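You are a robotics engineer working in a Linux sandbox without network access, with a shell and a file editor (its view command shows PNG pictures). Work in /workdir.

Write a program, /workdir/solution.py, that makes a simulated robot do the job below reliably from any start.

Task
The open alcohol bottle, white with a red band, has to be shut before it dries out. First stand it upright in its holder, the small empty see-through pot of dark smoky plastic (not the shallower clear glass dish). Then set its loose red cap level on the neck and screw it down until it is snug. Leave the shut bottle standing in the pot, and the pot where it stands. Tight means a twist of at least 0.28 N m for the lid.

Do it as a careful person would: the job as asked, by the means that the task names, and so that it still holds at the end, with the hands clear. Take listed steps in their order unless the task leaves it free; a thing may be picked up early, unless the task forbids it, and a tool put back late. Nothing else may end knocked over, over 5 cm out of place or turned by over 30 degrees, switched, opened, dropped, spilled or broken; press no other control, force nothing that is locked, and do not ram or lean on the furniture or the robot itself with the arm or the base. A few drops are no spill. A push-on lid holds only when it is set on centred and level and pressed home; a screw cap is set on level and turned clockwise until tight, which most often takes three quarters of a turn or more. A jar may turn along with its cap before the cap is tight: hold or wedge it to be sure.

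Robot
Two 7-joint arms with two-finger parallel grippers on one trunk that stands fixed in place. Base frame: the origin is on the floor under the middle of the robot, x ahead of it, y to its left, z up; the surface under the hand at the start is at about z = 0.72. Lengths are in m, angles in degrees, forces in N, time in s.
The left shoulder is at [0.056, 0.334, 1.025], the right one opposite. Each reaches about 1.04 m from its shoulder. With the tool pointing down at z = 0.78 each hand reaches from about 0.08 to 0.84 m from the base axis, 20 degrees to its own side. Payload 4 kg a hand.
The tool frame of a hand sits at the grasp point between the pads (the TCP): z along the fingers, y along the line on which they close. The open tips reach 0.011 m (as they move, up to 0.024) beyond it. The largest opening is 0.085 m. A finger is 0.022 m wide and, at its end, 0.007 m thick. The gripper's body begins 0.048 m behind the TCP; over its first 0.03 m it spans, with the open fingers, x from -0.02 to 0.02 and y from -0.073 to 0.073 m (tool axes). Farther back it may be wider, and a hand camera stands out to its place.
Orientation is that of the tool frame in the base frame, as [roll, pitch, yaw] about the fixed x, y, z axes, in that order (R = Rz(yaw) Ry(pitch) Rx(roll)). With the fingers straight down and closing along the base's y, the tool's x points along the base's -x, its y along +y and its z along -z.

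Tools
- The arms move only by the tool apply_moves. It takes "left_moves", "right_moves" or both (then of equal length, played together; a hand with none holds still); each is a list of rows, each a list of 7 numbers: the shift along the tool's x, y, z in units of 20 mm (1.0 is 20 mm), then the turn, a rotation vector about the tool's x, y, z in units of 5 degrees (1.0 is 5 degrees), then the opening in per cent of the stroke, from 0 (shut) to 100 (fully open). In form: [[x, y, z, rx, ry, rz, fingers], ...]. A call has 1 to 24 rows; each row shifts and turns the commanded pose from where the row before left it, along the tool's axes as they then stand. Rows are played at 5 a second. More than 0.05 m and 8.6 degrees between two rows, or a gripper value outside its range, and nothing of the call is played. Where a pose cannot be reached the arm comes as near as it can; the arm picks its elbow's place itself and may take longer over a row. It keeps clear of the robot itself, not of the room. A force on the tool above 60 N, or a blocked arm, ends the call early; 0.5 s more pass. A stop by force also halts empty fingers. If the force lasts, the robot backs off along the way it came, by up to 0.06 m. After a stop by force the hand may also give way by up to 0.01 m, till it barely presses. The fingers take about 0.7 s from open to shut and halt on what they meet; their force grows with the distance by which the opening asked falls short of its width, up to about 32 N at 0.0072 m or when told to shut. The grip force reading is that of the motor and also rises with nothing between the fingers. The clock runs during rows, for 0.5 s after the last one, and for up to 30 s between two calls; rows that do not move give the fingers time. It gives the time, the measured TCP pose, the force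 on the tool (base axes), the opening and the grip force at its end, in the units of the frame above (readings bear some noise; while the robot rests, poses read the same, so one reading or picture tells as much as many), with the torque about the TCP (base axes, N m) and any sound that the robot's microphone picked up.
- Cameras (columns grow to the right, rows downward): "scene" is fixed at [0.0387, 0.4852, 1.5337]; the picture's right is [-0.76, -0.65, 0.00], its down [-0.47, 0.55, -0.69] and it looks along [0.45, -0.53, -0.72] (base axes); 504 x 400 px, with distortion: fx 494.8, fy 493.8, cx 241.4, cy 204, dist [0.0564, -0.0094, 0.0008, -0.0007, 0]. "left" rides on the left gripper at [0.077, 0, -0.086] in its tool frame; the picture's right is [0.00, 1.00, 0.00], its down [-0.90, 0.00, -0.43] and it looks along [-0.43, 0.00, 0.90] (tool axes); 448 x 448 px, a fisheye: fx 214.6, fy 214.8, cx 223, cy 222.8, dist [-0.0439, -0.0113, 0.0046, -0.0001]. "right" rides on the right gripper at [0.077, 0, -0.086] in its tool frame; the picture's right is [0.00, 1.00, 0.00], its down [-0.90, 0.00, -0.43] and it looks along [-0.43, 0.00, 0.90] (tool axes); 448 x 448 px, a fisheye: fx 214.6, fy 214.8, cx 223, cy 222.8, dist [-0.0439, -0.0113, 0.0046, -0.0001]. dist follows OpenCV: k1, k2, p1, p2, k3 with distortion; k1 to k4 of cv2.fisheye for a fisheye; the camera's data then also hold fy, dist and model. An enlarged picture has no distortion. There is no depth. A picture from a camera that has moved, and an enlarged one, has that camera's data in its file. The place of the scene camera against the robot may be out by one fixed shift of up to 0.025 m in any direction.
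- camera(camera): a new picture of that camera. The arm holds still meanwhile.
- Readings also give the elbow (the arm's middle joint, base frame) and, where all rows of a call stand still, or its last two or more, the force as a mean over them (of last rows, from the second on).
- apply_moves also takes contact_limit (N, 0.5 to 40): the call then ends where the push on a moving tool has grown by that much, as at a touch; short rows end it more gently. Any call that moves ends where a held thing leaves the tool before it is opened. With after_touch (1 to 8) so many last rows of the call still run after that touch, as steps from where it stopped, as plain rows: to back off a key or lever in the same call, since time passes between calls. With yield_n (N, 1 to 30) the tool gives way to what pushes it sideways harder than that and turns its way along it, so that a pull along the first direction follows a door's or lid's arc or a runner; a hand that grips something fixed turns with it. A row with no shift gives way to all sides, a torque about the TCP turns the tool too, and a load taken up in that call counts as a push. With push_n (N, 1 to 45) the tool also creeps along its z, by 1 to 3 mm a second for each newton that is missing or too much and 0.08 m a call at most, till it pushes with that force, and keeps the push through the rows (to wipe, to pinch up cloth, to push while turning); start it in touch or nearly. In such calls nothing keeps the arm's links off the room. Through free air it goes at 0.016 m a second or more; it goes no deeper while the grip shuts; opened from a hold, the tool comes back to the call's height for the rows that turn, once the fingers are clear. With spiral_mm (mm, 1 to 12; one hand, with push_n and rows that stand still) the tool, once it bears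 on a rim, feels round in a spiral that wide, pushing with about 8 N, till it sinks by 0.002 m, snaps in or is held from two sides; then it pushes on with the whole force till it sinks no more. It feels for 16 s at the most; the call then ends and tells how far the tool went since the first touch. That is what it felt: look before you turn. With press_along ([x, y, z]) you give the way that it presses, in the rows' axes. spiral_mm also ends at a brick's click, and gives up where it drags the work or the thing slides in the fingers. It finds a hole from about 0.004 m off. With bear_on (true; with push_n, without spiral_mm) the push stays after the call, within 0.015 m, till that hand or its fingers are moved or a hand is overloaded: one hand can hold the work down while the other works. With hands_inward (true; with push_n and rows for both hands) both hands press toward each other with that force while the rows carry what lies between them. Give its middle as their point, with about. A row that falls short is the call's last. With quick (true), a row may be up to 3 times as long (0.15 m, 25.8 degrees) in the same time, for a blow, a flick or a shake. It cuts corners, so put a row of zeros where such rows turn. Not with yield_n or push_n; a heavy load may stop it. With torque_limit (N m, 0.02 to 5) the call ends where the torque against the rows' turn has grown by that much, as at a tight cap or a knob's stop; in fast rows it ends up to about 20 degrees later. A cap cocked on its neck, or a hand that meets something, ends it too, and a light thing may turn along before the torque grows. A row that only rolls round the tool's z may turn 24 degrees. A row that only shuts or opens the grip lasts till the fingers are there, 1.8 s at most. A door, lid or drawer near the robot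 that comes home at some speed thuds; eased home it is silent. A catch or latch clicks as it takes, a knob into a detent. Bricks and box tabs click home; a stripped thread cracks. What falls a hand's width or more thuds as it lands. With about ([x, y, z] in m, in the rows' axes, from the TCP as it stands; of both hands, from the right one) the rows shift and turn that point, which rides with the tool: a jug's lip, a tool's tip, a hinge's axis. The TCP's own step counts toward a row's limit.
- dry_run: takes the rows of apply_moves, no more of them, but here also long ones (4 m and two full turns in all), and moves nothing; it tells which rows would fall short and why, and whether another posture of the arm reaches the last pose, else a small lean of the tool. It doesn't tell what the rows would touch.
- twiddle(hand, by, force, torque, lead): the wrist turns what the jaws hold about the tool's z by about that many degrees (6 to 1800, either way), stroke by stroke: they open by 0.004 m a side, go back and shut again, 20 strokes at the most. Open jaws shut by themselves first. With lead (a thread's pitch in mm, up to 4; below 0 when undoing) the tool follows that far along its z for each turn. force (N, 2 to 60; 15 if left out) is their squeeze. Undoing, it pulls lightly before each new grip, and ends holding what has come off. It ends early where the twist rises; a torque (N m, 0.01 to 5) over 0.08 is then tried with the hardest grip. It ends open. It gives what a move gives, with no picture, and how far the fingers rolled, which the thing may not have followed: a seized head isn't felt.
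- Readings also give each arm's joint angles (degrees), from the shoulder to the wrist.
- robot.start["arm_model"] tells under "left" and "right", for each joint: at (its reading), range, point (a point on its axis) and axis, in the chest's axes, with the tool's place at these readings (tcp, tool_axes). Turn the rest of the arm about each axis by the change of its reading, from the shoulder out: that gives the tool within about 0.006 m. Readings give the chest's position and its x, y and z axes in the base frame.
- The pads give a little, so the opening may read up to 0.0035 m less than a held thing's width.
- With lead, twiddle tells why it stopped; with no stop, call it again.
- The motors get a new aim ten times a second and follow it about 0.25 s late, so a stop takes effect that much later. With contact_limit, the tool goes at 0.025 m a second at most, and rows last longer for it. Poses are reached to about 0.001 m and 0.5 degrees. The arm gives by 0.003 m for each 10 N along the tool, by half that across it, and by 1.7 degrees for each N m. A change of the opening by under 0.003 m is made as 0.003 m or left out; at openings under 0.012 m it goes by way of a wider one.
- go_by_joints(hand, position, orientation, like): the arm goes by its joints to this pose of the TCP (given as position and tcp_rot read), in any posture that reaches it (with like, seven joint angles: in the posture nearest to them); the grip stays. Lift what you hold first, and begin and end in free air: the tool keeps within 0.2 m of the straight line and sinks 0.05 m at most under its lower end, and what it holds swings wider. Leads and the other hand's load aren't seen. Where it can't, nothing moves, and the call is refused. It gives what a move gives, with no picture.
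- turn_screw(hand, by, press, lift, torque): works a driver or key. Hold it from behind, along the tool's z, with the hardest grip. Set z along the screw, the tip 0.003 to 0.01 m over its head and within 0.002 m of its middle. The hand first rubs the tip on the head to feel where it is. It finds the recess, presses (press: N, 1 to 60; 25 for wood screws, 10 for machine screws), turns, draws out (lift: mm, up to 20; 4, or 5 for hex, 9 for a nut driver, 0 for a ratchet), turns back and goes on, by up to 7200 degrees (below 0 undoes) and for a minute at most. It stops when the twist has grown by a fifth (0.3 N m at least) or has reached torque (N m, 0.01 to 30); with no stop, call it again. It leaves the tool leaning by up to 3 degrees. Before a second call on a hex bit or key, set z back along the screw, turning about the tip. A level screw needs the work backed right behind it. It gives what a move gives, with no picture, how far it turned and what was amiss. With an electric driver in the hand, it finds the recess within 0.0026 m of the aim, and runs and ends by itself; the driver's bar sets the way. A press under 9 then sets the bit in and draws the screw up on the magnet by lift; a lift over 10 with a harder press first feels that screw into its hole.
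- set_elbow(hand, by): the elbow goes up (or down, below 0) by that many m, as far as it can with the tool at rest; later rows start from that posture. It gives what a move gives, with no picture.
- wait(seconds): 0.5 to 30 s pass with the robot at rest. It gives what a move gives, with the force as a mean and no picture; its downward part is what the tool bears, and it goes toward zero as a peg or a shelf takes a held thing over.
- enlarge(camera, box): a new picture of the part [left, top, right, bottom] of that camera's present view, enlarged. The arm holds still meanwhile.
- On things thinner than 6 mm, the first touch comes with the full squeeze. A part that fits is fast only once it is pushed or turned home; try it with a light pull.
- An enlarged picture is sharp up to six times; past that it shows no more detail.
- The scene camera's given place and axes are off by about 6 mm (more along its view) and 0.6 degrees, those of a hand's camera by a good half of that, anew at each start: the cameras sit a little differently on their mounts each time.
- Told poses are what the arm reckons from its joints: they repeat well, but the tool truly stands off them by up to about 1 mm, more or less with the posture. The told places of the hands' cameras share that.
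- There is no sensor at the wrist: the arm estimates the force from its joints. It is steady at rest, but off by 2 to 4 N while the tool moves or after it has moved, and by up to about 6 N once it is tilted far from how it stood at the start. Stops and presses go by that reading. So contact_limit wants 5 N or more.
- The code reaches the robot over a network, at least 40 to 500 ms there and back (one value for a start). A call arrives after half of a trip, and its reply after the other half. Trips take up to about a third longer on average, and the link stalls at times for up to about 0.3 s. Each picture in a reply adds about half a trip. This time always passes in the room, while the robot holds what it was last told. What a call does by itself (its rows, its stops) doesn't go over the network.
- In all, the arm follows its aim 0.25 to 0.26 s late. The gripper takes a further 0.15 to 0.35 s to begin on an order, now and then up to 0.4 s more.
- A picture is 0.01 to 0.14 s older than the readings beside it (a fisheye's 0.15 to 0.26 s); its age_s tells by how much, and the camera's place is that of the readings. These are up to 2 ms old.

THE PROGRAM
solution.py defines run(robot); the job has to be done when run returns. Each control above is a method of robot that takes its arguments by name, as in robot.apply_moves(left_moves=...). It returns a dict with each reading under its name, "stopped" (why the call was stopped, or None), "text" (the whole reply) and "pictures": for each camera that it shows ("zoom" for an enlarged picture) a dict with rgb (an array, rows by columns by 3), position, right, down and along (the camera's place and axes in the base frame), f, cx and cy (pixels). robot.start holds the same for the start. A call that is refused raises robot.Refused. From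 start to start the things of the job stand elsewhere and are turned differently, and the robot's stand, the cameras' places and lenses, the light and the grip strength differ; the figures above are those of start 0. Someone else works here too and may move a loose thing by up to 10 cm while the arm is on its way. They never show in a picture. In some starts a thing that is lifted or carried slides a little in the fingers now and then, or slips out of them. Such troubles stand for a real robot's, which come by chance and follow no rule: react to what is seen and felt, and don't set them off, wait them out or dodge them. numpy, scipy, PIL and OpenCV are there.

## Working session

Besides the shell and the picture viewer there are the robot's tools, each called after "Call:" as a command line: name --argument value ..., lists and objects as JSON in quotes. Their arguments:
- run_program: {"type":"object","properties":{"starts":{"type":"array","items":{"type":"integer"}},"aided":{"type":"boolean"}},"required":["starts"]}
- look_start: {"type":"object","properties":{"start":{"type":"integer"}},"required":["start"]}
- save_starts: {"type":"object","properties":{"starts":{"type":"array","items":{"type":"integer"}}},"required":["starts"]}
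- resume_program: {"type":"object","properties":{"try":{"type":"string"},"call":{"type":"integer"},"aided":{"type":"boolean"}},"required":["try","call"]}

Start 0 reads:
clock: 0.0
left_position: [0.5188, 0.3519, 1.0167]
left_tcp_rot: [-180.0, -0.1, -179.9]
left_ft_force: [0.0, 0.0, 0.0]
left_moment: [0.0, 0.0, 0.0]
left_opening: 0.0851
left_grasp_force: 0.0
left_joint angles: [-43.3, 46.0, -82.8, 82.7, 45.5, 90.0, 143.4]
left_elbow: [0.269, 0.542, 1.3219]
right_position: [0.52, -0.1593, 0.9995]
right_tcp_rot: [-180.0, 0.1, -179.9]
right_ft_force: [0.0, 0.0, 0.0]
right_moment: [0.0, 0.0, 0.0]
right_opening: 0.0851
right_grasp_force: 0.1
right_joint angles: [-2.0, 31.6, -37.5, 79.3, 19.3, 75.4, 144.0]
right_elbow: [0.277, -0.3442, 1.385]
chest position: [0.0, 0.0001, 1.0248]
chest axes: [[1.0, 0.0004, 0.0], [-0.0004, 1.0, 0.0], [0.0, 0.0, 1.0]]
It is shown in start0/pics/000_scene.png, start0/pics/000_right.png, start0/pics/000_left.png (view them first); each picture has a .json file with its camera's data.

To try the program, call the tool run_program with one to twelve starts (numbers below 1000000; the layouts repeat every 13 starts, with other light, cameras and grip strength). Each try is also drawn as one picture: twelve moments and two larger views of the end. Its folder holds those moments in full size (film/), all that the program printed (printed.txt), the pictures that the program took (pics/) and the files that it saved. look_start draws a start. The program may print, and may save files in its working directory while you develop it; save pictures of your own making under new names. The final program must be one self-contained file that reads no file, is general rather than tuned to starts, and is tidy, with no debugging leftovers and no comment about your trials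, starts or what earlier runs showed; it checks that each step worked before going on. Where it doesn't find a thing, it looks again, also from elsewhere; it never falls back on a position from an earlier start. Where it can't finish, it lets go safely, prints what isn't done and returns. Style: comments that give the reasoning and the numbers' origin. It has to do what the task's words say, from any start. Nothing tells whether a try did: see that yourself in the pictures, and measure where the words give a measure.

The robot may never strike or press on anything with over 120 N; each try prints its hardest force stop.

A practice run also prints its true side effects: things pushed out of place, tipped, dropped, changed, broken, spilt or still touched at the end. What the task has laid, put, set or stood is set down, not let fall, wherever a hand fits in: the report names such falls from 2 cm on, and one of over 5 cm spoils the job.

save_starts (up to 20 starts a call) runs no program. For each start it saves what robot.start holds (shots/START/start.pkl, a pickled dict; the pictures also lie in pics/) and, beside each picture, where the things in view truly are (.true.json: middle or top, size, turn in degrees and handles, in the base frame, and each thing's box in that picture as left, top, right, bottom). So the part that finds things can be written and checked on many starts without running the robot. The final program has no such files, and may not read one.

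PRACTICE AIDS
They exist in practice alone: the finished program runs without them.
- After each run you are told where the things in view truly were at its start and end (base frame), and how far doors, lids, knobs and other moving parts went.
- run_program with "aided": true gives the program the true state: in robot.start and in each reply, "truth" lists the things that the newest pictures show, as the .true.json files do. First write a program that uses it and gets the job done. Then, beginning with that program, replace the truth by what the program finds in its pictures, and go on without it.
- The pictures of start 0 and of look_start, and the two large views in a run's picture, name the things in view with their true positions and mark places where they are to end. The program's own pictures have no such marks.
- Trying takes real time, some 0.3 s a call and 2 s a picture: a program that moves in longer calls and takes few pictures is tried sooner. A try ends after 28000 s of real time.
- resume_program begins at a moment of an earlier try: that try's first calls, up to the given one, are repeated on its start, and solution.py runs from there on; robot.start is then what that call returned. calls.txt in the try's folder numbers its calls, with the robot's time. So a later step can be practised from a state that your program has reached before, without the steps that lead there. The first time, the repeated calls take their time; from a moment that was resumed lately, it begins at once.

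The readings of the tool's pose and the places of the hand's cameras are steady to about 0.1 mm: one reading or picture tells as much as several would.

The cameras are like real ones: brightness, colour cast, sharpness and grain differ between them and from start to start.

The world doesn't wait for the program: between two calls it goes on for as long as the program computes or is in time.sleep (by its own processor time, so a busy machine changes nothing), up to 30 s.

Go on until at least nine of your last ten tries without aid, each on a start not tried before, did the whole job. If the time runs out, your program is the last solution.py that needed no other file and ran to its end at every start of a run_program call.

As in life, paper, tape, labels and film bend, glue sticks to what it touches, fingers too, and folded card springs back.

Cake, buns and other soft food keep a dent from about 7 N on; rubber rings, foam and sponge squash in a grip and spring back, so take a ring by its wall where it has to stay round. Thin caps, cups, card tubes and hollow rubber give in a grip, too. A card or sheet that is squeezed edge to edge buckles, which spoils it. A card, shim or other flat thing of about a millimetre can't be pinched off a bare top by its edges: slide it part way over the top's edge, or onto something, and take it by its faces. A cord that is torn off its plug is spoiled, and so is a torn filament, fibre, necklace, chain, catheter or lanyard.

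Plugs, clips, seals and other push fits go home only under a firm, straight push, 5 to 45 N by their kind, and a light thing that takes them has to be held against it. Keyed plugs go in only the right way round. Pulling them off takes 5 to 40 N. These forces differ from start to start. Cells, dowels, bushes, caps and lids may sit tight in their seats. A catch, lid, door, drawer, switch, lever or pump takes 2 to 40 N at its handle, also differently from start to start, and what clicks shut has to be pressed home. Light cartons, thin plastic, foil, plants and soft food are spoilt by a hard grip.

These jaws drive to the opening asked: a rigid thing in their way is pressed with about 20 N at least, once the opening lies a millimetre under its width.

```bash
cd /workdir; ls -laR . | head -50; cat start0/pics/*.json; nproc; free -g; python3 -c "import cv2, numpy, scipy, sys; print(cv2.__version__, numpy.__version__, scipy.__version__, sys.version)"; pip list 2>/dev/null
```

```text
.:
total 16
drwxr-xr-x  4 agent agent 4096 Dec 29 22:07 .
drwxr-xr-x 22 root  root  4096 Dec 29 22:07 ..
drwxr-xr-x  2 agent agent 4096 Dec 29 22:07 pics
drwxr-xr-x  3 agent agent 4096 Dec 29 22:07 start0

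./pics:
total 8
drwxr-xr-x 2 agent agent 4096 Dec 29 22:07 .
drwxr-xr-x 4 agent agent 4096 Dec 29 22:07 ..

./start0:
total 12
drwxr-xr-x 3 agent agent 4096 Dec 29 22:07 .
drwxr-xr-x 4 agent agent 4096 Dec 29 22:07 ..
drwxr-xr-x 2 agent agent 4096 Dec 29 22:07 pics

./start0/pics:
total 996
drwxr-xr-x 2 agent agent   4096 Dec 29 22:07 .
drwxr-xr-x 3 agent agent   4096 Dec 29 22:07 ..
-rw-r--r-- 1 agent agent    273 Jan  1  1970 000_left.json
-rw-r--r-- 1 agent agent 288646 Jan  1  1970 000_left.png
-rw-r--r-- 1 agent agent    274 Jan  1  1970 000_right.json
-rw-r--r-- 1 agent agent 324503 Jan  1  1970 000_right.png
-rw-r--r-- 1 agent agent    276 Jan  1  1970 000_scene.json
-rw-r--r-- 1 agent agent 379030 Jan  1  1970 000_scene.png
{"position": [0.4406, 0.3525, 1.1032], "right": [-0.0037, 1.0, 0.0013], "down": [0.9034, 0.0028, 0.4289], "along": [0.4289, 0.0027, -0.9034], "f": 214.6, "cx": 223.0, "cy": 222.8, "fy": 214.8, "dist": [-0.0439, -0.0113, 0.0046, -0.0001], "model": "fisheye", "age_s": 0.161}{"position": [0.4426, -0.1585, 1.0856], "right": [-0.0036, 1.0, 0.0009], "down": [0.9017, 0.0029, 0.4323], "along": [0.4323, 0.0024, -0.9018], "f": 214.6, "cx": 223.0, "cy": 222.8, "fy": 214.8, "dist": [-0.0439, -0.0113, 0.0046, -0.0001], "model": "fisheye", "age_s": 0.211}{"position": [0.0387, 0.4852, 1.5337], "right": [-0.7609, -0.6489, 0.0], "down": [-0.4685, 0.5493, -0.692], "along": [0.449, -0.5265, -0.7219], "f": 494.8, "cx": 241.4, "cy": 204.0, "fy": 493.8, "dist": [0.0564, -0.0094, 0.0008, -0.0007, 0], "model": "radial", "age_s": 0.097}2
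               total        used        free      shared  buff/cache   available
Mem:               3           0           3           0           0           3
Swap:              0           0           0
4.12.0 2.3.5 1.16.1 3.13.15 (main, Aug  5 2026, 12:25:43) [GCC 15.3.0]
```

View /workdir/start0/pics/000_scene.png

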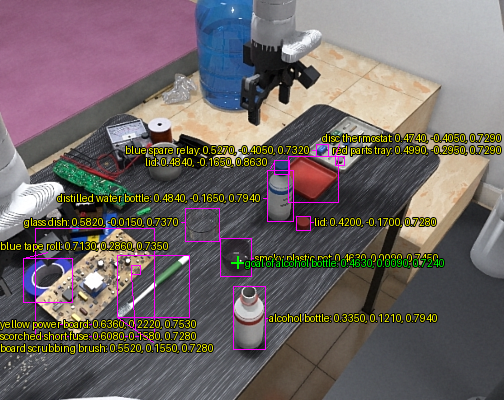

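View /workdir/start0/pics/000_right.png

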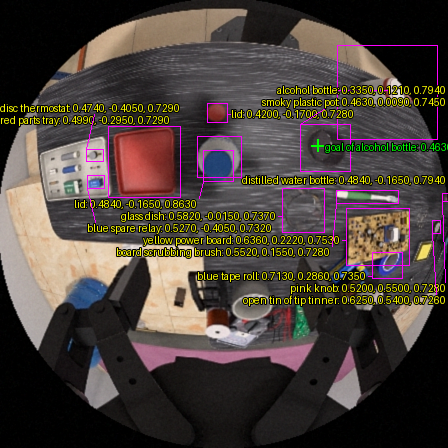

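View /workdir/start0/pics/000_left.png

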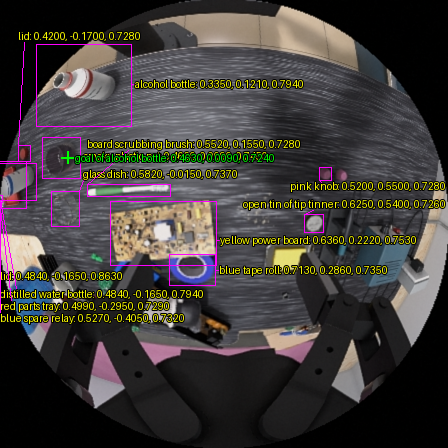

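Call:
save_starts --starts '[0,1,2,3,4,5,6,7,8,9,10,11,12,13,14,15,16,17,18,19]'

```text
shots/0: start.pkl, pics/000_scene.true.json, pics/000_right.true.json, pics/000_left.true.json
shots/1: start.pkl, pics/000_scene.true.json, pics/000_right.true.json, pics/000_left.true.json
shots/2: start.pkl, pics/000_scene.true.json, pics/000_right.true.json, pics/000_left.true.json
shots/3: start.pkl, pics/000_scene.true.json, pics/000_right.true.json, pics/000_left.true.json
shots/4: start.pkl, pics/000_scene.true.json, pics/000_right.true.json, pics/000_left.true.json
shots/5: start.pkl, pics/000_scene.true.json, pics/000_right.true.json, pics/000_left.true.json
shots/6: start.pkl, pics/000_scene.true.json, pics/000_right.true.json, pics/000_left.true.json
shots/7: start.pkl, pics/000_scene.true.json, pics/000_right.true.json, pics/000_left.true.json
shots/8: start.pkl, pics/000_scene.true.json, pics/000_right.true.json, pics/000_left.true.json
shots/9: start.pkl, pics/000_scene.true.json, pics/000_right.true.json, pics/000_left.true.json
shots/10: start.pkl, pics/000_scene.true.json, pics/000_right.true.json, pics/000_left.true.json
shots/11: start.pkl, pics/000_scene.true.json, pics/000_right.true.json, pics/000_left.true.json
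shots/12: start.pkl, pics/000_scene.true.json, pics/000_right.true.json, pics/000_left.true.json
shots/13: start.pkl, pics/000_scene.true.json, pics/000_right.true.json, pics/000_left.true.json
shots/14: start.pkl, pics/000_scene.true.json, pics/000_right.true.json, pics/000_left.true.json
shots/15: start.pkl, pics/000_scene.true.json, pics/000_right.true.json, pics/000_left.true.json
shots/16: start.pkl, pics/000_scene.true.json, pics/000_right.true.json, pics/000_left.true.json
shots/17: start.pkl, pics/000_scene.true.json, pics/000_right.true.json, pics/000_left.true.json
shots/18: start.pkl, pics/000_scene.true.json, pics/000_right.true.json, pics/000_left.true.json
shots/19: start.pkl, pics/000_scene.true.json, pics/000_right.true.json, pics/000_left.true.json
```

```bash
cd /workdir; ls -la shots/0 shots/0/pics; python3 -c "
import json,pickle
d=json.load(open('shots/0/pics/000_scene.true.json'))
print(json.dumps(d,indent=0)[:200])
for t in (d if isinstance(d,list) else d.get('things',d)): print(t)
s=pickle.load(open('shots/0/start.pkl','rb'))
for k,v in s.items():
    if k=='pictures':
        for c,p in v.items(): print(c,{a:(b if a!='rgb' else b.shape) for a,b in p.items()})
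    else: print(k,':',v)
"
```

```text
shots/0:
total 1784
drwxr-xr-x  3 agent agent    4096 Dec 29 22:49 .
drwxr-xr-x 22 agent agent    4096 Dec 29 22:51 ..
drwxr-xr-x  2 agent agent    4096 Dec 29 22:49 pics
-rw-r--r--  1 agent agent 1813953 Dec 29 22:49 start.pkl

shots/0/pics:
total 964
drwxr-xr-x 2 agent agent   4096 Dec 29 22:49 .
drwxr-xr-x 3 agent agent   4096 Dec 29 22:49 ..
-rw-r--r-- 1 agent agent    273 Jan  1  1970 000_left.json
-rw-r--r-- 1 agent agent 269376 Jan  1  1970 000_left.png
-rw-r--r-- 1 agent agent   2692 Jan  1  1970 000_left.true.json
-rw-r--r-- 1 agent agent    274 Jan  1  1970 000_right.json
-rw-r--r-- 1 agent agent 316705 Jan  1  1970 000_right.png
-rw-r--r-- 1 agent agent   2736 Jan  1  1970 000_right.true.json
-rw-r--r-- 1 agent agent    276 Jan  1  1970 000_scene.json
-rw-r--r-- 1 agent agent 363634 Jan  1  1970 000_scene.png
-rw-r--r-- 1 agent agent   2707 Jan  1  1970 000_scene.true.json
{
"time_s": 0.0,
"things": [
{
"name": "alcohol bottle",
"centre": [
0.335,
0.121,
0.794
],
"size": [
0.052,
0.052,
0.148
],
"yaw": 101.0,
"tilt": 0,
"foot_top_z": [
0.72,
0.868
],
"box": [
233,
286,

{'name': 'alcohol bottle', 'centre': [0.335, 0.121, 0.794], 'size': [0.052, 0.052, 0.148], 'yaw': 101.0, 'tilt': 0, 'foot_top_z': [0.72, 0.868], 'box': [233, 286, 265, 349]}
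{'name': 'dark jar', 'top': [0.463, 0.009, 0.724], 'size': [0.044, 0.044], 'yaw': -66.0}
{'name': 'lid', 'centre': [0.484, -0.165, 0.863], 'size': [0.03, 0.03, 0.016], 'yaw': -90.0, 'tilt': 0, 'foot_top_z': [0.855, 0.871], 'box': [274, 160, 289, 174]}
{'name': 'distilled water bottle', 'centre': [0.484, -0.165, 0.794], 'size': [0.052, 0.052, 0.148], 'yaw': -90.0, 'tilt': 0, 'foot_top_z': [0.72, 0.868], 'box': [267, 170, 293, 221]}
{'name': 'lid', 'centre': [0.42, -0.17, 0.728], 'size': [0.03, 0.03, 0.016], 'yaw': 90.0, 'tilt': 0, 'foot_top_z': [0.72, 0.736], 'box': [296, 216, 310, 230]}
{'name': 'red parts tray', 'centre': [0.499, -0.295, 0.729], 'size': [0.11, 0.115, 0.018], 'yaw': 90.0, 'tilt': 0, 'foot_top_z': [0.72, 0.738], 'box': [288, 156, 338, 202]}
{'name': 'glass dish', 'centre': [0.582, -0.015, 0.737], 'size': [0.074, 0.072, 0.034], 'yaw': 90.0, 'tilt': 0, 'foot_top_z': [0.72, 0.754], 'box': [185, 208, 219, 241]}
{'name': 'smoky plastic pot', 'centre': [0.463, 0.009, 0.745], 'size': [0.064, 0.064, 0.05], 'yaw': -66.0, 'tilt': 0, 'foot_top_z': [0.72, 0.77], 'box': [220, 238, 251, 276]}
{'name': 'yellow power board', 'centre': [0.636, 0.222, 0.753], 'size': [0.22, 0.104, 0.032], 'yaw': 97.0, 'tilt': 20, 'foot_top_z': [0.72, 0.786], 'box': [35, 228, 154, 336]}
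{'name': 'blue tape roll', 'centre': [0.713, 0.286, 0.735], 'size': [0.094, 0.092, 0.03], 'yaw': 90.0, 'tilt': 0, 'foot_top_z': [0.72, 0.75], 'box': [23, 258, 72, 302]}
{'name': 'pink knob', 'centre': [0.52, 0.55, 0.728], 'size': [0.022, 0.022, 0.016], 'yaw': 90.0, 'tilt': 0, 'foot_top_z': [0.72, 0.736]}
{'name': 'scorched short fuse', 'centre': [0.608, 0.158, 0.728], 'size': [0.022, 0.005, 0.005], 'yaw': 97.0, 'tilt': 20, 'foot_top_z': [0.725, 0.732], 'box': [131, 265, 140, 274]}
{'name': 'board scrubbing brush', 'centre': [0.552, 0.155, 0.728], 'size': [0.19, 0.015, 0.017], 'yaw': 90.0, 'tilt': 0, 'foot_top_z': [0.72, 0.737], 'handles': [[0.552, 0.117, 0.724]], 'box': [117, 255, 189, 317]}
{'name': 'open tin of tip tinner', 'centre': [0.625, 0.54, 0.726], 'size': [0.038, 0.038, 0.011], 'yaw': 90.0, 'tilt': 0, 'foot_top_z': [0.72, 0.731]}
{'name': 'blue spare relay', 'centre': [0.527, -0.405, 0.732], 'size': [0.028, 0.02, 0.016], 'yaw': 90.0, 'tilt': 0, 'foot_top_z': [0.724, 0.74], 'box': [316, 144, 328, 156]}
{'name': 'disc thermostat', 'centre': [0.474, -0.405, 0.729], 'size': [0.038, 0.016, 0.01], 'yaw': 90.0, 'tilt': 0, 'foot_top_z': [0.724, 0.734], 'box': [335, 156, 344, 165]}
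stopped : None
text : clock: 0.0
left_position: [0.5188, 0.3519, 1.0167]
left_tcp_rot: [-180.0, -0.1, -179.9]
left_ft_force: [0.0, 0.0, 0.0]
left_moment: [0.0, 0.0, 0.0]
left_opening: 0.0851
left_grasp_force: 0.0
left_joint angles: [-43.3, 46.0, -82.8, 82.7, 45.5, 90.0, 143.4]
left_elbow: [0.269, 0.542, 1.3219]
right_position: [0.52, -0.1593, 0.9995]
right_tcp_rot: [-180.0, 0.1, -179.9]
right_ft_force: [0.0, 0.0, 0.0]
right_moment: [0.0, 0.0, 0.0]
right_opening: 0.0851
right_grasp_force: 0.1
right_joint angles: [-2.0, 31.6, -37.5, 79.3, 19.3, 75.4, 144.0]
right_elbow: [0.277, -0.3442, 1.385]
chest position: [0.0, 0.0001, 1.0248]
chest axes: [[1.0, 0.0004, 0.0], [-0.0004, 1.0, 0.0], [0.0, 0.0, 1.0]]
clock : 0.0
left_position : [0.5188, 0.3519, 1.0167]
left_tcp_rot : [-180.0, -0.1, -179.9]
left_ft_force : [0.0, 0.0, 0.0]
left_moment : [0.0, 0.0, 0.0]
left_opening : 0.0851
left_grasp_force : 0.0
left_joint angles : [-43.3, 46.0, -82.8, 82.7, 45.5, 90.0, 143.4]
left_elbow : [0.269, 0.542, 1.3219]
right_position : [0.52, -0.1593, 0.9995]
right_tcp_rot : [-180.0, 0.1, -179.9]
right_ft_force : [0.0, 0.0, 0.0]
right_moment : [0.0, 0.0, 0.0]
right_opening : 0.0851
right_grasp_force : 0.1
right_joint angles : [-2.0, 31.6, -37.5, 79.3, 19.3, 75.4, 144.0]
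right_elbow : [0.277, -0.3442, 1.385]
chest position : [0.0, 0.0001, 1.0248]
chest axes : [[1.0, 0.0004, 0.0], [-0.0004, 1.0, 0.0], [0.0, 0.0, 1.0]]
scene {'position': array([0.0387, 0.4852, 1.5337]), 'right': array([-0.7609, -0.6489,  0.    ]), 'down': array([-0.4685,  0.5493, -0.692 ]), 'along': array([ 0.449 , -0.5265, -0.7219]), 'f': 494.8, 'cx': 241.4, 'cy': 204.0, 'fy': 493.8, 'dist': array([ 0.0564, -0.0094,  0.0008, -0.0007,  0.    ]), 'model': 'radial', 'age_s': 0.097, 'rgb': (400, 504, 3)}
right {'position': array([ 0.4426, -0.1585,  1.0856]), 'right': array([-3.6e-03,  1.0e+00,  9.0e-04]), 'down': array([0.9017, 0.0029, 0.4323]), 'along': array([ 0.4323,  0.0024, -0.9018]), 'f': 214.6, 'cx': 223.0, 'cy': 222.8, 'fy': 214.8, 'dist': array([-0.0439, -0.0113,  0.0046, -0.0001]), 'model': 'fisheye', 'age_s': 0.211, 'rgb': (448, 448, 3)}
left {'position': array([0.4406, 0.3525, 1.1032]), 'right': array([-0.0037,  1.    ,  0.0013]), 'down': array([0.9034, 0.0028, 0.4289]), 'along': array([ 0.4289,  0.0027, -0.9034]), 'f': 214.6, 'cx': 223.0, 'cy': 222.8, 'fy': 214.8, 'dist': array([-0.0439, -0.0113,  0.0046, -0.0001]), 'model': 'fisheye', 'age_s': 0.161, 'rgb': (448, 448, 3)}
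arm_model : {'left': {'at': [-43.3, 45.96, -82.79, 82.7, 45.45, 90.01, 143.43], 'range': [[-175.0, 175.0], [-126.0, 126.0], [-175.0, 175.0], [2.0, 145.0], [-175.0, 175.0], [-117.0, 117.0], [-175.0, 175.0]], 'point': [[0.06, 0.33, -0.1284], [0.0563, 0.3339, 0.0], [0.162, 0.4423, 0.1463], [0.2694, 0.5424, 0.2971], [0.4344, 0.4149, 0.3014], [0.5195, 0.3518, 0.3013], [0.5192, 0.3517, 0.1338]], 'axis': [[0.0, 0.0, -1.0], [-0.6858, 0.7278, 0.0], [0.5231, 0.493, 0.6952], [0.4159, 0.5643, -0.7131], [0.8043, -0.5942, -0.0011], [0.5942, 0.8043, -0.0007], [-0.0014, 0.0002, -1.0]], 'slides': [False, False, False, False, False, False, False], 'tcp': [0.519, 0.3518, -0.0082], 'tool_axes': [[-1.0, -0.002, 0.0014], [-0.002, 1.0, 0.0002], [-0.0014, 0.0002, -1.0]]}, 'right': {'at': [-2.03, 31.55, -37.49, 79.3, 19.28, 75.42, 143.99], 'range': [[-175.0, 175.0], [-126.0, 126.0], [-175.0, 175.0], [2.0, 145.0], [-175.0, 175.0], [-117.0, 117.0], [-175.0, 175.0]], 'point': [[0.06, -0.33, -0.1284], [0.0598, -0.3354, 0.0], [0.1696, -0.3457, 0.1793], [0.2765, -0.3444, 0.3606], [0.4364, -0.2203, 0.3106], [0.5192, -0.1597, 0.2841], [0.5195, -0.1595, 0.1166]], 'axis': [[0.0, 0.0, 1.0], [0.0355, 0.9994, 0.0], [-0.523, 0.0186, -0.8521], [-0.4902, 0.8113, 0.3185], [-0.7822, -0.5707, 0.2498], [-0.5897, 0.8077, -0.0013], [-0.0024, -0.0001, 1.0]], 'slides': [False, False, False, False, False, False, False], 'tcp': [0.5198, -0.1595, -0.0254], 'tool_axes': [[-1.0, -0.0021, -0.0024], [-0.0021, 1.0, 0.0001], [0.0024, 0.0001, -1.0]]}}
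```

```bash
cd /workdir; mkdir -p dev view; cat > dev/summ.py <<'E'
import json,pickle,numpy as np,cv2,sys
for s in range(20):
    T={}
    for c in ['scene','left','right']:
        for t in json.load(open(f'shots/{s}/pics/000_{c}.true.json'))['things']:
            T[(t['name'],tuple(t.get('centre',t.get('top'))))]=t
    st=pickle.load(open(f'shots/{s}/start.pkl','rb'))
    print('==',s,'L',st['left_position'],st['left_tcp_rot'],'R',st['right_position'],st['right_tcp_rot'],'chest',st['chest position'],'cam',st['pictures']['scene']['position'],st['pictures']['scene']['f'],st['pictures']['scene']['rgb'].shape)
    for (n,c),t in T.items():
        if any(k in n for k in ['bottle','lid','pot','dish','jar']):
            print('   ',n,c,t['size'],t.get('tilt'),t.get('foot_top_z'))
    print('    others:',[n for (n,c) in T if not any(k in n for k in ['bottle','lid','pot','dish','jar'])])
E
python3 dev/summ.py
python3 -c "
import cv2,numpy as np
for k,ss in enumerate([range(0,6),range(6,12),range(12,18)]):
    ims=[cv2.imread(f'shots/{s}/pics/000_scene.png') for s in ss]
    for im,s in zip(ims,ss): cv2.putText(im,str(s),(5,20),0,0.7,(0,255,255),2)
    cv2.imwrite(f'view/sc{k}.png',np.vstack([np.hstack(ims[:3]),np.hstack(ims[3:])]))
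"
```

```text
== 0 L [0.5188, 0.3519, 1.0167] [-180.0, -0.1, -179.9] R [0.52, -0.1593, 0.9995] [-180.0, 0.1, -179.9] chest [0.0, 0.0001, 1.0248] cam [0.0387 0.4852 1.5337] 494.8 (400, 504, 3)
    alcohol bottle (0.335, 0.121, 0.794) [0.052, 0.052, 0.148] 0 [0.72, 0.868]
    dark jar (0.463, 0.009, 0.724) [0.044, 0.044] None None
    lid (0.484, -0.165, 0.863) [0.03, 0.03, 0.016] 0 [0.855, 0.871]
    distilled water bottle (0.484, -0.165, 0.794) [0.052, 0.052, 0.148] 0 [0.72, 0.868]
    lid (0.42, -0.17, 0.728) [0.03, 0.03, 0.016] 0 [0.72, 0.736]
    glass dish (0.582, -0.015, 0.737) [0.074, 0.072, 0.034] 0 [0.72, 0.754]
    smoky plastic pot (0.463, 0.009, 0.745) [0.064, 0.064, 0.05] 0 [0.72, 0.77]
    others: ['red parts tray', 'yellow power board', 'blue tape roll', 'pink knob', 'scorched short fuse', 'board scrubbing brush', 'open tin of tip tinner', 'blue spare relay', 'disc thermostat']
== 1 L [0.4527, 0.3002, 1.0893] [-180.0, 0.0, -179.9] R [0.532, -0.1116, 1.0063] [180.0, 0.1, -180.0] chest [0.0001, -0.0, 1.0248] cam [0.4703 0.1104 1.6122] 539.2 (400, 504, 3)
    alcohol bottle (0.547, 0.075, 0.794) [0.052, 0.052, 0.148] 0 [0.72, 0.868]
    dark jar (0.397, 0.134, 0.724) [0.044, 0.044] None None
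    lid (0.568, -0.065, 0.863) [0.03, 0.03, 0.016] 0 [0.855, 0.871]
    distilled water bottle (0.568, -0.065, 0.794) [0.052, 0.052, 0.148] 0 [0.72, 0.868]
    lid (0.47, -0.07, 0.728) [0.03, 0.03, 0.016] 0 [0.72, 0.736]
    glass dish (0.632, 0.085, 0.737) [0.074, 0.072, 0.034] 0 [0.72, 0.754]
    smoky plastic pot (0.397, 0.134, 0.745) [0.064, 0.064, 0.05] 0 [0.72, 0.77]
    others: ['red parts tray', 'disc thermostat', 'blue spare relay', 'grey AA cell', 'blue AA cell', 'nine volt battery', 'grey parts tray', 'board scrubbing brush', 'black plastic bracket']
== 2 L [0.5175, 0.165, 1.0324] [180.0, 0.0, 180.0] R [0.4356, -0.3249, 1.0907] [-180.0, 0.1, -180.0] chest [-0.0001, 0.0001, 1.0248] cam [ 0.413  -0.1754  1.6999] 402.1 (400, 504, 3)
    alcohol bottle (0.475, -0.216, 0.794) [0.052, 0.052, 0.148] 0 [0.72, 0.868]
    dark jar (0.452, 0.279, 0.724) [0.044, 0.044] None None
    smoky plastic pot (0.452, 0.279, 0.745) [0.064, 0.064, 0.05] 0 [0.72, 0.77]
    glass dish (0.632, 0.085, 0.737) [0.074, 0.072, 0.034] 0 [0.72, 0.754]
    lid (0.635, -0.115, 0.863) [0.03, 0.03, 0.016] 0 [0.855, 0.871]
    lid (0.47, -0.07, 0.728) [0.03, 0.03, 0.016] 0 [0.72, 0.736]
    distilled water bottle (0.635, -0.115, 0.794) [0.052, 0.052, 0.148] 0 [0.72, 0.868]
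    others: ['board scrubbing brush', 'yellow power board', 'wire clip jaw', 'disc thermostat', 'grey AA cell', 'flux paste box', 'blue AA cell', 'red parts tray', 'blue spare relay']
== 3 L [0.5135, 0.1797, 1.0407] [-179.9, 0.1, 180.0] R [0.5003, -0.213, 1.0158] [180.0, 0.1, 180.0] chest [-0.0001, 0.0, 1.0247] cam [0.1947 0.2502 1.619 ] 436.1 (400, 504, 3)
    alcohol bottle (0.398, -0.043, 0.794) [0.052, 0.052, 0.148] 0 [0.72, 0.868]
    dark jar (0.439, 0.247, 0.724) [0.044, 0.044] None None
    lid (0.524, -0.115, 0.863) [0.03, 0.03, 0.016] 0 [0.855, 0.871]
    distilled water bottle (0.524, -0.115, 0.794) [0.052, 0.052, 0.148] 0 [0.72, 0.868]
    lid (0.42, -0.12, 0.728) [0.03, 0.03, 0.016] 0 [0.72, 0.736]
    smoky plastic pot (0.439, 0.247, 0.745) [0.064, 0.064, 0.05] 0 [0.72, 0.77]
    glass dish (0.582, 0.035, 0.737) [0.074, 0.072, 0.034] 0 [0.72, 0.754]
    others: ['red parts tray', 'board scrubbing brush', 'disc thermostat', 'blue spare relay', 'scorched short fuse', 'yellow power board', 'grey AA cell', 'blue AA cell', 'nine volt battery']
== 4 L [0.4984, 0.2156, 1.0485] [-179.9, 0.1, -179.8] R [0.4294, -0.1634, 1.089] [-180.0, 0.0, -179.9] chest [0.0, -0.0, 1.0248] cam [ 0.2568 -0.0385  1.6628] 482.1 (400, 504, 3)
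    alcohol bottle (0.31, 0.02, 0.794) [0.052, 0.052, 0.148] 0 [0.72, 0.868]
    dark jar (0.433, 0.148, 0.724) [0.044, 0.044] None None
    lid (0.524, -0.165, 0.863) [0.03, 0.03, 0.016] 0 [0.855, 0.871]
    distilled water bottle (0.524, -0.165, 0.794) [0.052, 0.052, 0.148] 0 [0.72, 0.868]
    smoky plastic pot (0.433, 0.148, 0.745) [0.064, 0.064, 0.05] 0 [0.72, 0.77]
    lid (0.42, -0.17, 0.728) [0.03, 0.03, 0.016] 0 [0.72, 0.736]
    glass dish (0.582, -0.015, 0.737) [0.074, 0.072, 0.034] 0 [0.72, 0.754]
    others: ['yellow power board', 'board scrubbing brush', 'scorched short fuse', 'blue tape roll', 'dusting brush', 'flux paste box', 'red parts tray', 'wire clip jaw', 'green wire clip']
== 5 L [0.5187, 0.1609, 1.0173] [-180.0, 0.0, 180.0] R [0.4158, -0.1964, 1.0841] [-180.0, 0.1, -180.0] chest [-0.0001, 0.0001, 1.025] cam [ 0.2936 -0.0485  1.7062] 468.2 (400, 504, 3)
    alcohol bottle (0.383, -0.092, 0.794) [0.052, 0.052, 0.148] 0 [0.72, 0.868]
    dark jar (0.476, 0.381, 0.724) [0.044, 0.044] None None
    lid (0.598, -0.115, 0.863) [0.03, 0.03, 0.016] 0 [0.855, 0.871]
    glass dish (0.632, 0.035, 0.737) [0.074, 0.072, 0.034] 0 [0.72, 0.754]
    smoky plastic pot (0.476, 0.381, 0.745) [0.064, 0.064, 0.05] 0 [0.72, 0.77]
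    distilled water bottle (0.598, -0.115, 0.794) [0.052, 0.052, 0.148] 0 [0.72, 0.868]
    lid (0.47, -0.12, 0.728) [0.03, 0.03, 0.016] 0 [0.72, 0.736]
    others: ['board scrubbing brush', 'yellow power board', 'wire clip jaw', 'flux paste box', 'blue tape roll', 'red parts tray', 'disc thermostat', 'dusting brush', 'blue spare relay']
== 6 L [0.4422, 0.3153, 1.0761] [-180.0, 0.0, 180.0] R [0.4441, -0.1197, 1.105] [-180.0, 0.0, 180.0] chest [-0.0001, -0.0, 1.0247] cam [0.4503 0.1644 2.0081] 539.2 (400, 504, 3)
    alcohol bottle (0.326, 0.116, 0.794) [0.052, 0.052, 0.148] 0 [0.72, 0.868]
    dark jar (0.458, 0.198, 0.724) [0.044, 0.044] None None
    lid (0.528, -0.115, 0.863) [0.03, 0.03, 0.016] 0 [0.855, 0.871]
    distilled water bottle (0.528, -0.115, 0.794) [0.052, 0.052, 0.148] 0 [0.72, 0.868]
    smoky plastic pot (0.458, 0.198, 0.745) [0.064, 0.064, 0.05] 0 [0.72, 0.77]
    lid (0.42, -0.12, 0.728) [0.03, 0.03, 0.016] 0 [0.72, 0.736]
    glass dish (0.582, 0.035, 0.737) [0.074, 0.072, 0.034] 0 [0.72, 0.754]
    others: ['yellow power board', 'board scrubbing brush', 'scorched short fuse', 'red parts tray', 'blue tape roll', 'disc thermostat']
== 7 L [0.4791, 0.3445, 1.023] [179.9, -0.1, -180.0] R [0.4539, -0.0711, 1.0171] [-180.0, 0.1, 179.9] chest [-0.0001, 0.0001, 1.0249] cam [0.5238 0.008  1.6517] 501.4 (400, 504, 3)
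    alcohol bottle (0.527, 0.043, 0.794) [0.052, 0.052, 0.148] 0 [0.72, 0.868]
    dark jar (0.532, 0.334, 0.724) [0.044, 0.044] None None
    lid (0.635, -0.021, 0.863) [0.03, 0.03, 0.016] 0 [0.855, 0.871]
    lid (0.47, -0.07, 0.728) [0.03, 0.03, 0.016] 0 [0.72, 0.736]
    smoky plastic pot (0.532, 0.334, 0.745) [0.064, 0.064, 0.05] 0 [0.72, 0.77]
    distilled water bottle (0.635, -0.021, 0.794) [0.052, 0.052, 0.148] 0 [0.72, 0.868]
    glass dish (0.632, 0.085, 0.737) [0.074, 0.072, 0.034] 0 [0.72, 0.754]
    others: ['board scrubbing brush', 'yellow power board', 'scorched short fuse', 'red parts tray', 'disc thermostat', 'blue tape roll', 'blue spare relay', 'grey AA cell', 'blue AA cell']
== 8 L [0.4601, 0.2898, 1.104] [-179.9, 0.1, -180.0] R [0.4415, -0.1281, 1.0469] [180.0, 0.0, 180.0] chest [-0.0, 0.0, 1.0247] cam [0.1181 0.2816 1.6355] 539.2 (400, 504, 3)
    alcohol bottle (0.425, 0.073, 0.794) [0.052, 0.052, 0.148] 0 [0.72, 0.868]
    dark jar (0.321, 0.132, 0.724) [0.044, 0.044] None None
    lid (0.471, -0.065, 0.863) [0.03, 0.03, 0.016] 0 [0.855, 0.871]
    distilled water bottle (0.471, -0.065, 0.794) [0.052, 0.052, 0.148] 0 [0.72, 0.868]
    lid (0.37, -0.07, 0.728) [0.03, 0.03, 0.016] 0 [0.72, 0.736]
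    glass dish (0.532, 0.085, 0.737) [0.074, 0.072, 0.034] 0 [0.72, 0.754]
    others: ['red parts tray', 'disc thermostat', 'new short pink fuse', 'blue spare relay', 'yellow power board', 'board scrubbing brush', 'scorched short fuse', 'grey AA cell', 'blue AA cell', 'nine volt battery']
== 9 L [0.4336, 0.1537, 1.0636] [179.9, 0.0, -179.9] R [0.5107, -0.186, 1.016] [-180.0, 0.0, 180.0] chest [0.0002, -0.0003, 1.0249] cam [ 0.5374 -0.1076  1.6065] 486.7 (400, 504, 3)
    alcohol bottle (0.495, -0.045, 0.794) [0.052, 0.052, 0.148] 0 [0.72, 0.868]
    dark jar (0.426, 0.246, 0.724) [0.044, 0.044] None None
    lid (0.585, -0.065, 0.863) [0.03, 0.03, 0.016] 0 [0.855, 0.871]
    distilled water bottle (0.585, -0.065, 0.794) [0.052, 0.052, 0.148] 0 [0.72, 0.868]
    lid (0.42, -0.12, 0.728) [0.03, 0.03, 0.016] 0 [0.72, 0.736]
    smoky plastic pot (0.426, 0.246, 0.745) [0.064, 0.064, 0.05] 0 [0.72, 0.77]
    glass dish (0.582, 0.035, 0.737) [0.074, 0.072, 0.034] 0 [0.72, 0.754]
    others: ['red parts tray', 'disc thermostat', 'blue spare relay', 'grey AA cell', 'blue AA cell', 'grey parts tray', 'nine volt battery', 'board scrubbing brush', 'scorched short fuse']
== 10 L [0.4282, 0.4539, 1.1059] [-179.9, 0.0, -180.0] R [0.3754, -0.0237, 1.0227] [180.0, 0.0, -179.9] chest [0.0, -0.0001, 1.0248] cam [ 0.0794 -0.0331  1.6545] 445.6 (400, 504, 3)
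    alcohol bottle (0.441, 0.131, 0.794) [0.052, 0.052, 0.148] 0 [0.72, 0.868]
    dark jar (0.412, 0.433, 0.724) [0.044, 0.044] None None
    lid (0.549, -0.065, 0.863) [0.03, 0.03, 0.016] 0 [0.855, 0.871]
    distilled water bottle (0.549, -0.065, 0.794) [0.052, 0.052, 0.148] 0 [0.72, 0.868]
    lid (0.47, -0.07, 0.728) [0.03, 0.03, 0.016] 0 [0.72, 0.736]
    smoky plastic pot (0.412, 0.433, 0.745) [0.064, 0.064, 0.05] 0 [0.72, 0.77]
    glass dish (0.632, 0.085, 0.737) [0.074, 0.072, 0.034] 0 [0.72, 0.754]
    others: ['red parts tray', 'disc thermostat', 'pink knob']
== 11 L [0.435, 0.1509, 1.0635] [-179.9, 0.0, -179.9] R [0.4918, -0.2309, 1.023] [-180.0, 0.1, 179.9] chest [0.0001, 0.0001, 1.0248] cam [ 0.4994 -0.0482  1.616 ] 466.5 (400, 504, 3)
    alcohol bottle (0.587, 0.005, 0.794) [0.052, 0.052, 0.148] 0 [0.72, 0.868]
    dark jar (0.408, 0.079, 0.724) [0.044, 0.044] None None
    lid (0.635, -0.094, 0.863) [0.03, 0.03, 0.016] 0 [0.855, 0.871]
    distilled water bottle (0.635, -0.094, 0.794) [0.052, 0.052, 0.148] 0 [0.72, 0.868]
    smoky plastic pot (0.408, 0.079, 0.745) [0.064, 0.064, 0.05] 0 [0.72, 0.77]
    lid (0.47, -0.07, 0.728) [0.03, 0.03, 0.016] 0 [0.72, 0.736]
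    glass dish (0.632, 0.085, 0.737) [0.074, 0.072, 0.034] 0 [0.72, 0.754]
    others: ['red parts tray', 'disc thermostat', 'grey AA cell', 'blue spare relay', 'blue AA cell', 'grey parts tray', 'nine volt battery', 'board scrubbing brush', 'cement resistor']
== 12 L [0.4856, 0.2437, 1.0327] [-179.9, 0.1, 179.8] R [0.4497, -0.0979, 1.0584] [180.0, 0.0, -180.0] chest [-0.0001, 0.0001, 1.0249] cam [ 0.4332 -0.0419  2.0142] 539.2 (400, 504, 3)
    alcohol bottle (0.51, 0.044, 0.794) [0.052, 0.052, 0.148] 0 [0.72, 0.868]
    dark jar (0.45, 0.277, 0.724) [0.044, 0.044] None None
    lid (0.635, -0.106, 0.863) [0.03, 0.03, 0.016] 0 [0.855, 0.871]
    smoky plastic pot (0.45, 0.277, 0.745) [0.064, 0.064, 0.05] 0 [0.72, 0.77]
    distilled water bottle (0.635, -0.106, 0.794) [0.052, 0.052, 0.148] 0 [0.72, 0.868]
    lid (0.47, -0.17, 0.728) [0.03, 0.03, 0.016] 0 [0.72, 0.736]
    glass dish (0.632, -0.015, 0.737) [0.074, 0.072, 0.034] 0 [0.72, 0.754]
    others: ['board scrubbing brush', 'yellow power board', 'scorched short fuse', 'blue tape roll', 'red parts tray', 'flux paste box', 'pink knob', 'dusting brush', 'disc thermostat']
== 13 L [0.4956, 0.2236, 1.0423] [180.0, 0.0, 179.9] R [0.4489, -0.0993, 1.0454] [180.0, 0.0, -180.0] chest [-0.0001, 0.0001, 1.0246] cam [0.2911 0.0716 1.6567] 539.2 (400, 504, 3)
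    alcohol bottle (0.335, 0.121, 0.794) [0.052, 0.052, 0.148] 0 [0.72, 0.868]
    dark jar (0.463, 0.009, 0.724) [0.044, 0.044] None None
    lid (0.484, -0.165, 0.863) [0.03, 0.03, 0.016] 0 [0.855, 0.871]
    distilled water bottle (0.484, -0.165, 0.794) [0.052, 0.052, 0.148] 0 [0.72, 0.868]
    lid (0.42, -0.17, 0.728) [0.03, 0.03, 0.016] 0 [0.72, 0.736]
    smoky plastic pot (0.463, 0.009, 0.745) [0.064, 0.064, 0.05] 0 [0.72, 0.77]
    glass dish (0.582, -0.015, 0.737) [0.074, 0.072, 0.034] 0 [0.72, 0.754]
    others: ['yellow power board', 'board scrubbing brush', 'red parts tray', 'blue tape roll', 'dusting brush', 'flux paste box', 'wire clip jaw', 'green wire clip', 'disc thermostat']
== 14 L [0.477, 0.2609, 1.0694] [-180.0, 0.1, -179.9] R [0.5209, -0.154, 1.024] [179.9, 0.0, -179.9] chest [0.0001, 0.0003, 1.025] cam [0.4923 0.0022 1.6056] 490.0 (400, 504, 3)
    alcohol bottle (0.547, 0.075, 0.794) [0.052, 0.052, 0.148] 0 [0.72, 0.868]
    dark jar (0.397, 0.134, 0.724) [0.044, 0.044] None None
    lid (0.568, -0.065, 0.863) [0.03, 0.03, 0.016] 0 [0.855, 0.871]
    distilled water bottle (0.568, -0.065, 0.794) [0.052, 0.052, 0.148] 0 [0.72, 0.868]
    lid (0.47, -0.07, 0.728) [0.03, 0.03, 0.016] 0 [0.72, 0.736]
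    smoky plastic pot (0.397, 0.134, 0.745) [0.064, 0.064, 0.05] 0 [0.72, 0.77]
    others: ['red parts tray', 'disc thermostat', 'blue spare relay', 'grey AA cell', 'board scrubbing brush', 'blue AA cell', 'nine volt battery', 'grey parts tray', 'scorched short fuse', 'yellow power board']
== 15 L [0.4419, 0.1296, 1.06] [-179.9, 0.0, -179.9] R [0.4578, -0.2934, 1.0267] [-180.0, 0.0, 180.0] chest [0.0002, -0.0001, 1.0247] cam [0.2236 0.282  2.015 ] 539.2 (400, 504, 3)
    alcohol bottle (0.475, -0.216, 0.794) [0.052, 0.052, 0.148] 0 [0.72, 0.868]
    dark jar (0.452, 0.279, 0.724) [0.044, 0.044] None None
    lid (0.635, -0.115, 0.863) [0.03, 0.03, 0.016] 0 [0.855, 0.871]
    distilled water bottle (0.635, -0.115, 0.794) [0.052, 0.052, 0.148] 0 [0.72, 0.868]
    smoky plastic pot (0.452, 0.279, 0.745) [0.064, 0.064, 0.05] 0 [0.72, 0.77]
    lid (0.47, -0.07, 0.728) [0.03, 0.03, 0.016] 0 [0.72, 0.736]
    glass dish (0.632, 0.085, 0.737) [0.074, 0.072, 0.034] 0 [0.72, 0.754]
    others: ['disc thermostat', 'grey AA cell', 'red parts tray', 'blue AA cell', 'blue spare relay', 'grey parts tray', 'board scrubbing brush', 'nine volt battery', 'cement resistor']
== 16 L [0.4164, 0.1943, 1.0738] [179.9, 0.0, -179.9] R [0.508, -0.1931, 1.0523] [180.0, 0.0, -179.9] chest [-0.0001, 0.0001, 1.0249] cam [ 0.4458 -0.0439  2.0045] 539.2 (400, 504, 3)
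    alcohol bottle (0.398, -0.043, 0.794) [0.052, 0.052, 0.148] 0 [0.72, 0.868]
    dark jar (0.439, 0.247, 0.724) [0.044, 0.044] None None
    lid (0.524, -0.115, 0.863) [0.03, 0.03, 0.016] 0 [0.855, 0.871]
    distilled water bottle (0.524, -0.115, 0.794) [0.052, 0.052, 0.148] 0 [0.72, 0.868]
    smoky plastic pot (0.439, 0.247, 0.745) [0.064, 0.064, 0.05] 0 [0.72, 0.77]
    lid (0.42, -0.12, 0.728) [0.03, 0.03, 0.016] 0 [0.72, 0.736]
    glass dish (0.582, 0.035, 0.737) [0.074, 0.072, 0.034] 0 [0.72, 0.754]
    others: ['red parts tray', 'disc thermostat', 'blue spare relay', 'board scrubbing brush', 'grey AA cell', 'blue AA cell', 'scorched short fuse', 'nine volt battery', 'grey parts tray']
== 17 L [0.436, 0.1459, 1.0816] [-179.9, 0.0, -180.0] R [0.4851, -0.2453, 1.0242] [-180.0, 0.0, 180.0] chest [-0.0001, 0.0001, 1.0248] cam [0.3123 0.0203 1.655 ] 471.0 (400, 504, 3)
    alcohol bottle (0.31, 0.02, 0.794) [0.052, 0.052, 0.148] 0 [0.72, 0.868]
    dark jar (0.433, 0.148, 0.724) [0.044, 0.044] None None
    lid (0.524, -0.165, 0.863) [0.03, 0.03, 0.016] 0 [0.855, 0.871]
    distilled water bottle (0.524, -0.165, 0.794) [0.052, 0.052, 0.148] 0 [0.72, 0.868]
    lid (0.42, -0.17, 0.728) [0.03, 0.03, 0.016] 0 [0.72, 0.736]
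    smoky plastic pot (0.433, 0.148, 0.745) [0.064, 0.064, 0.05] 0 [0.72, 0.77]
    glass dish (0.582, -0.015, 0.737) [0.074, 0.072, 0.034] 0 [0.72, 0.754]
    others: ['red parts tray', 'disc thermostat', 'blue spare relay', 'grey AA cell', 'blue AA cell', 'board scrubbing brush', 'nine volt battery', 'grey parts tray', 'scorched short fuse']
== 18 L [0.53, 0.2741, 0.9999] [179.9, 0.0, -179.9] R [0.437, -0.1428, 1.0548] [179.9, 0.0, 180.0] chest [0.0, 0.0, 1.0248] cam [0.0516 0.1709 1.6458] 475.6 (400, 504, 3)
    alcohol bottle (0.383, -0.092, 0.794) [0.052, 0.052, 0.148] 0 [0.72, 0.868]
    dark jar (0.476, 0.381, 0.724) [0.044, 0.044] None None
    lid (0.598, -0.115, 0.863) [0.03, 0.03, 0.016] 0 [0.855, 0.871]
    smoky plastic pot (0.476, 0.381, 0.745) [0.064, 0.064, 0.05] 0 [0.72, 0.77]
    distilled water bottle (0.598, -0.115, 0.794) [0.052, 0.052, 0.148] 0 [0.72, 0.868]
    lid (0.47, -0.12, 0.728) [0.03, 0.03, 0.016] 0 [0.72, 0.736]
    glass dish (0.632, 0.035, 0.737) [0.074, 0.072, 0.034] 0 [0.72, 0.754]
    others: ['board scrubbing brush', 'yellow power board', 'scorched short fuse', 'blue tape roll', 'flux paste box', 'red parts tray', 'dusting brush', 'wire clip jaw', 'disc thermostat']
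== 19 L [0.499, 0.3794, 1.0145] [-180.0, 0.0, 180.0] R [0.4534, -0.0759, 1.0564] [180.0, 0.0, -180.0] chest [-0.0001, -0.0, 1.0249] cam [0.4401 0.1104 1.6898] 539.2 (400, 504, 3)
    alcohol bottle (0.326, 0.116, 0.794) [0.052, 0.052, 0.148] 0 [0.72, 0.868]
    dark jar (0.458, 0.198, 0.724) [0.044, 0.044] None None
    lid (0.528, -0.115, 0.863) [0.03, 0.03, 0.016] 0 [0.855, 0.871]
    distilled water bottle (0.528, -0.115, 0.794) [0.052, 0.052, 0.148] 0 [0.72, 0.868]
    lid (0.42, -0.12, 0.728) [0.03, 0.03, 0.016] 0 [0.72, 0.736]
    smoky plastic pot (0.458, 0.198, 0.745) [0.064, 0.064, 0.05] 0 [0.72, 0.77]
    glass dish (0.582, 0.035, 0.737) [0.074, 0.072, 0.034] 0 [0.72, 0.754]
    others: ['yellow power board', 'board scrubbing brush', 'blue tape roll', 'pink knob', 'open tin of tip tinner', 'red parts tray', 'pink knob', 'cellulose tip sponge', 'dusting brush']
```

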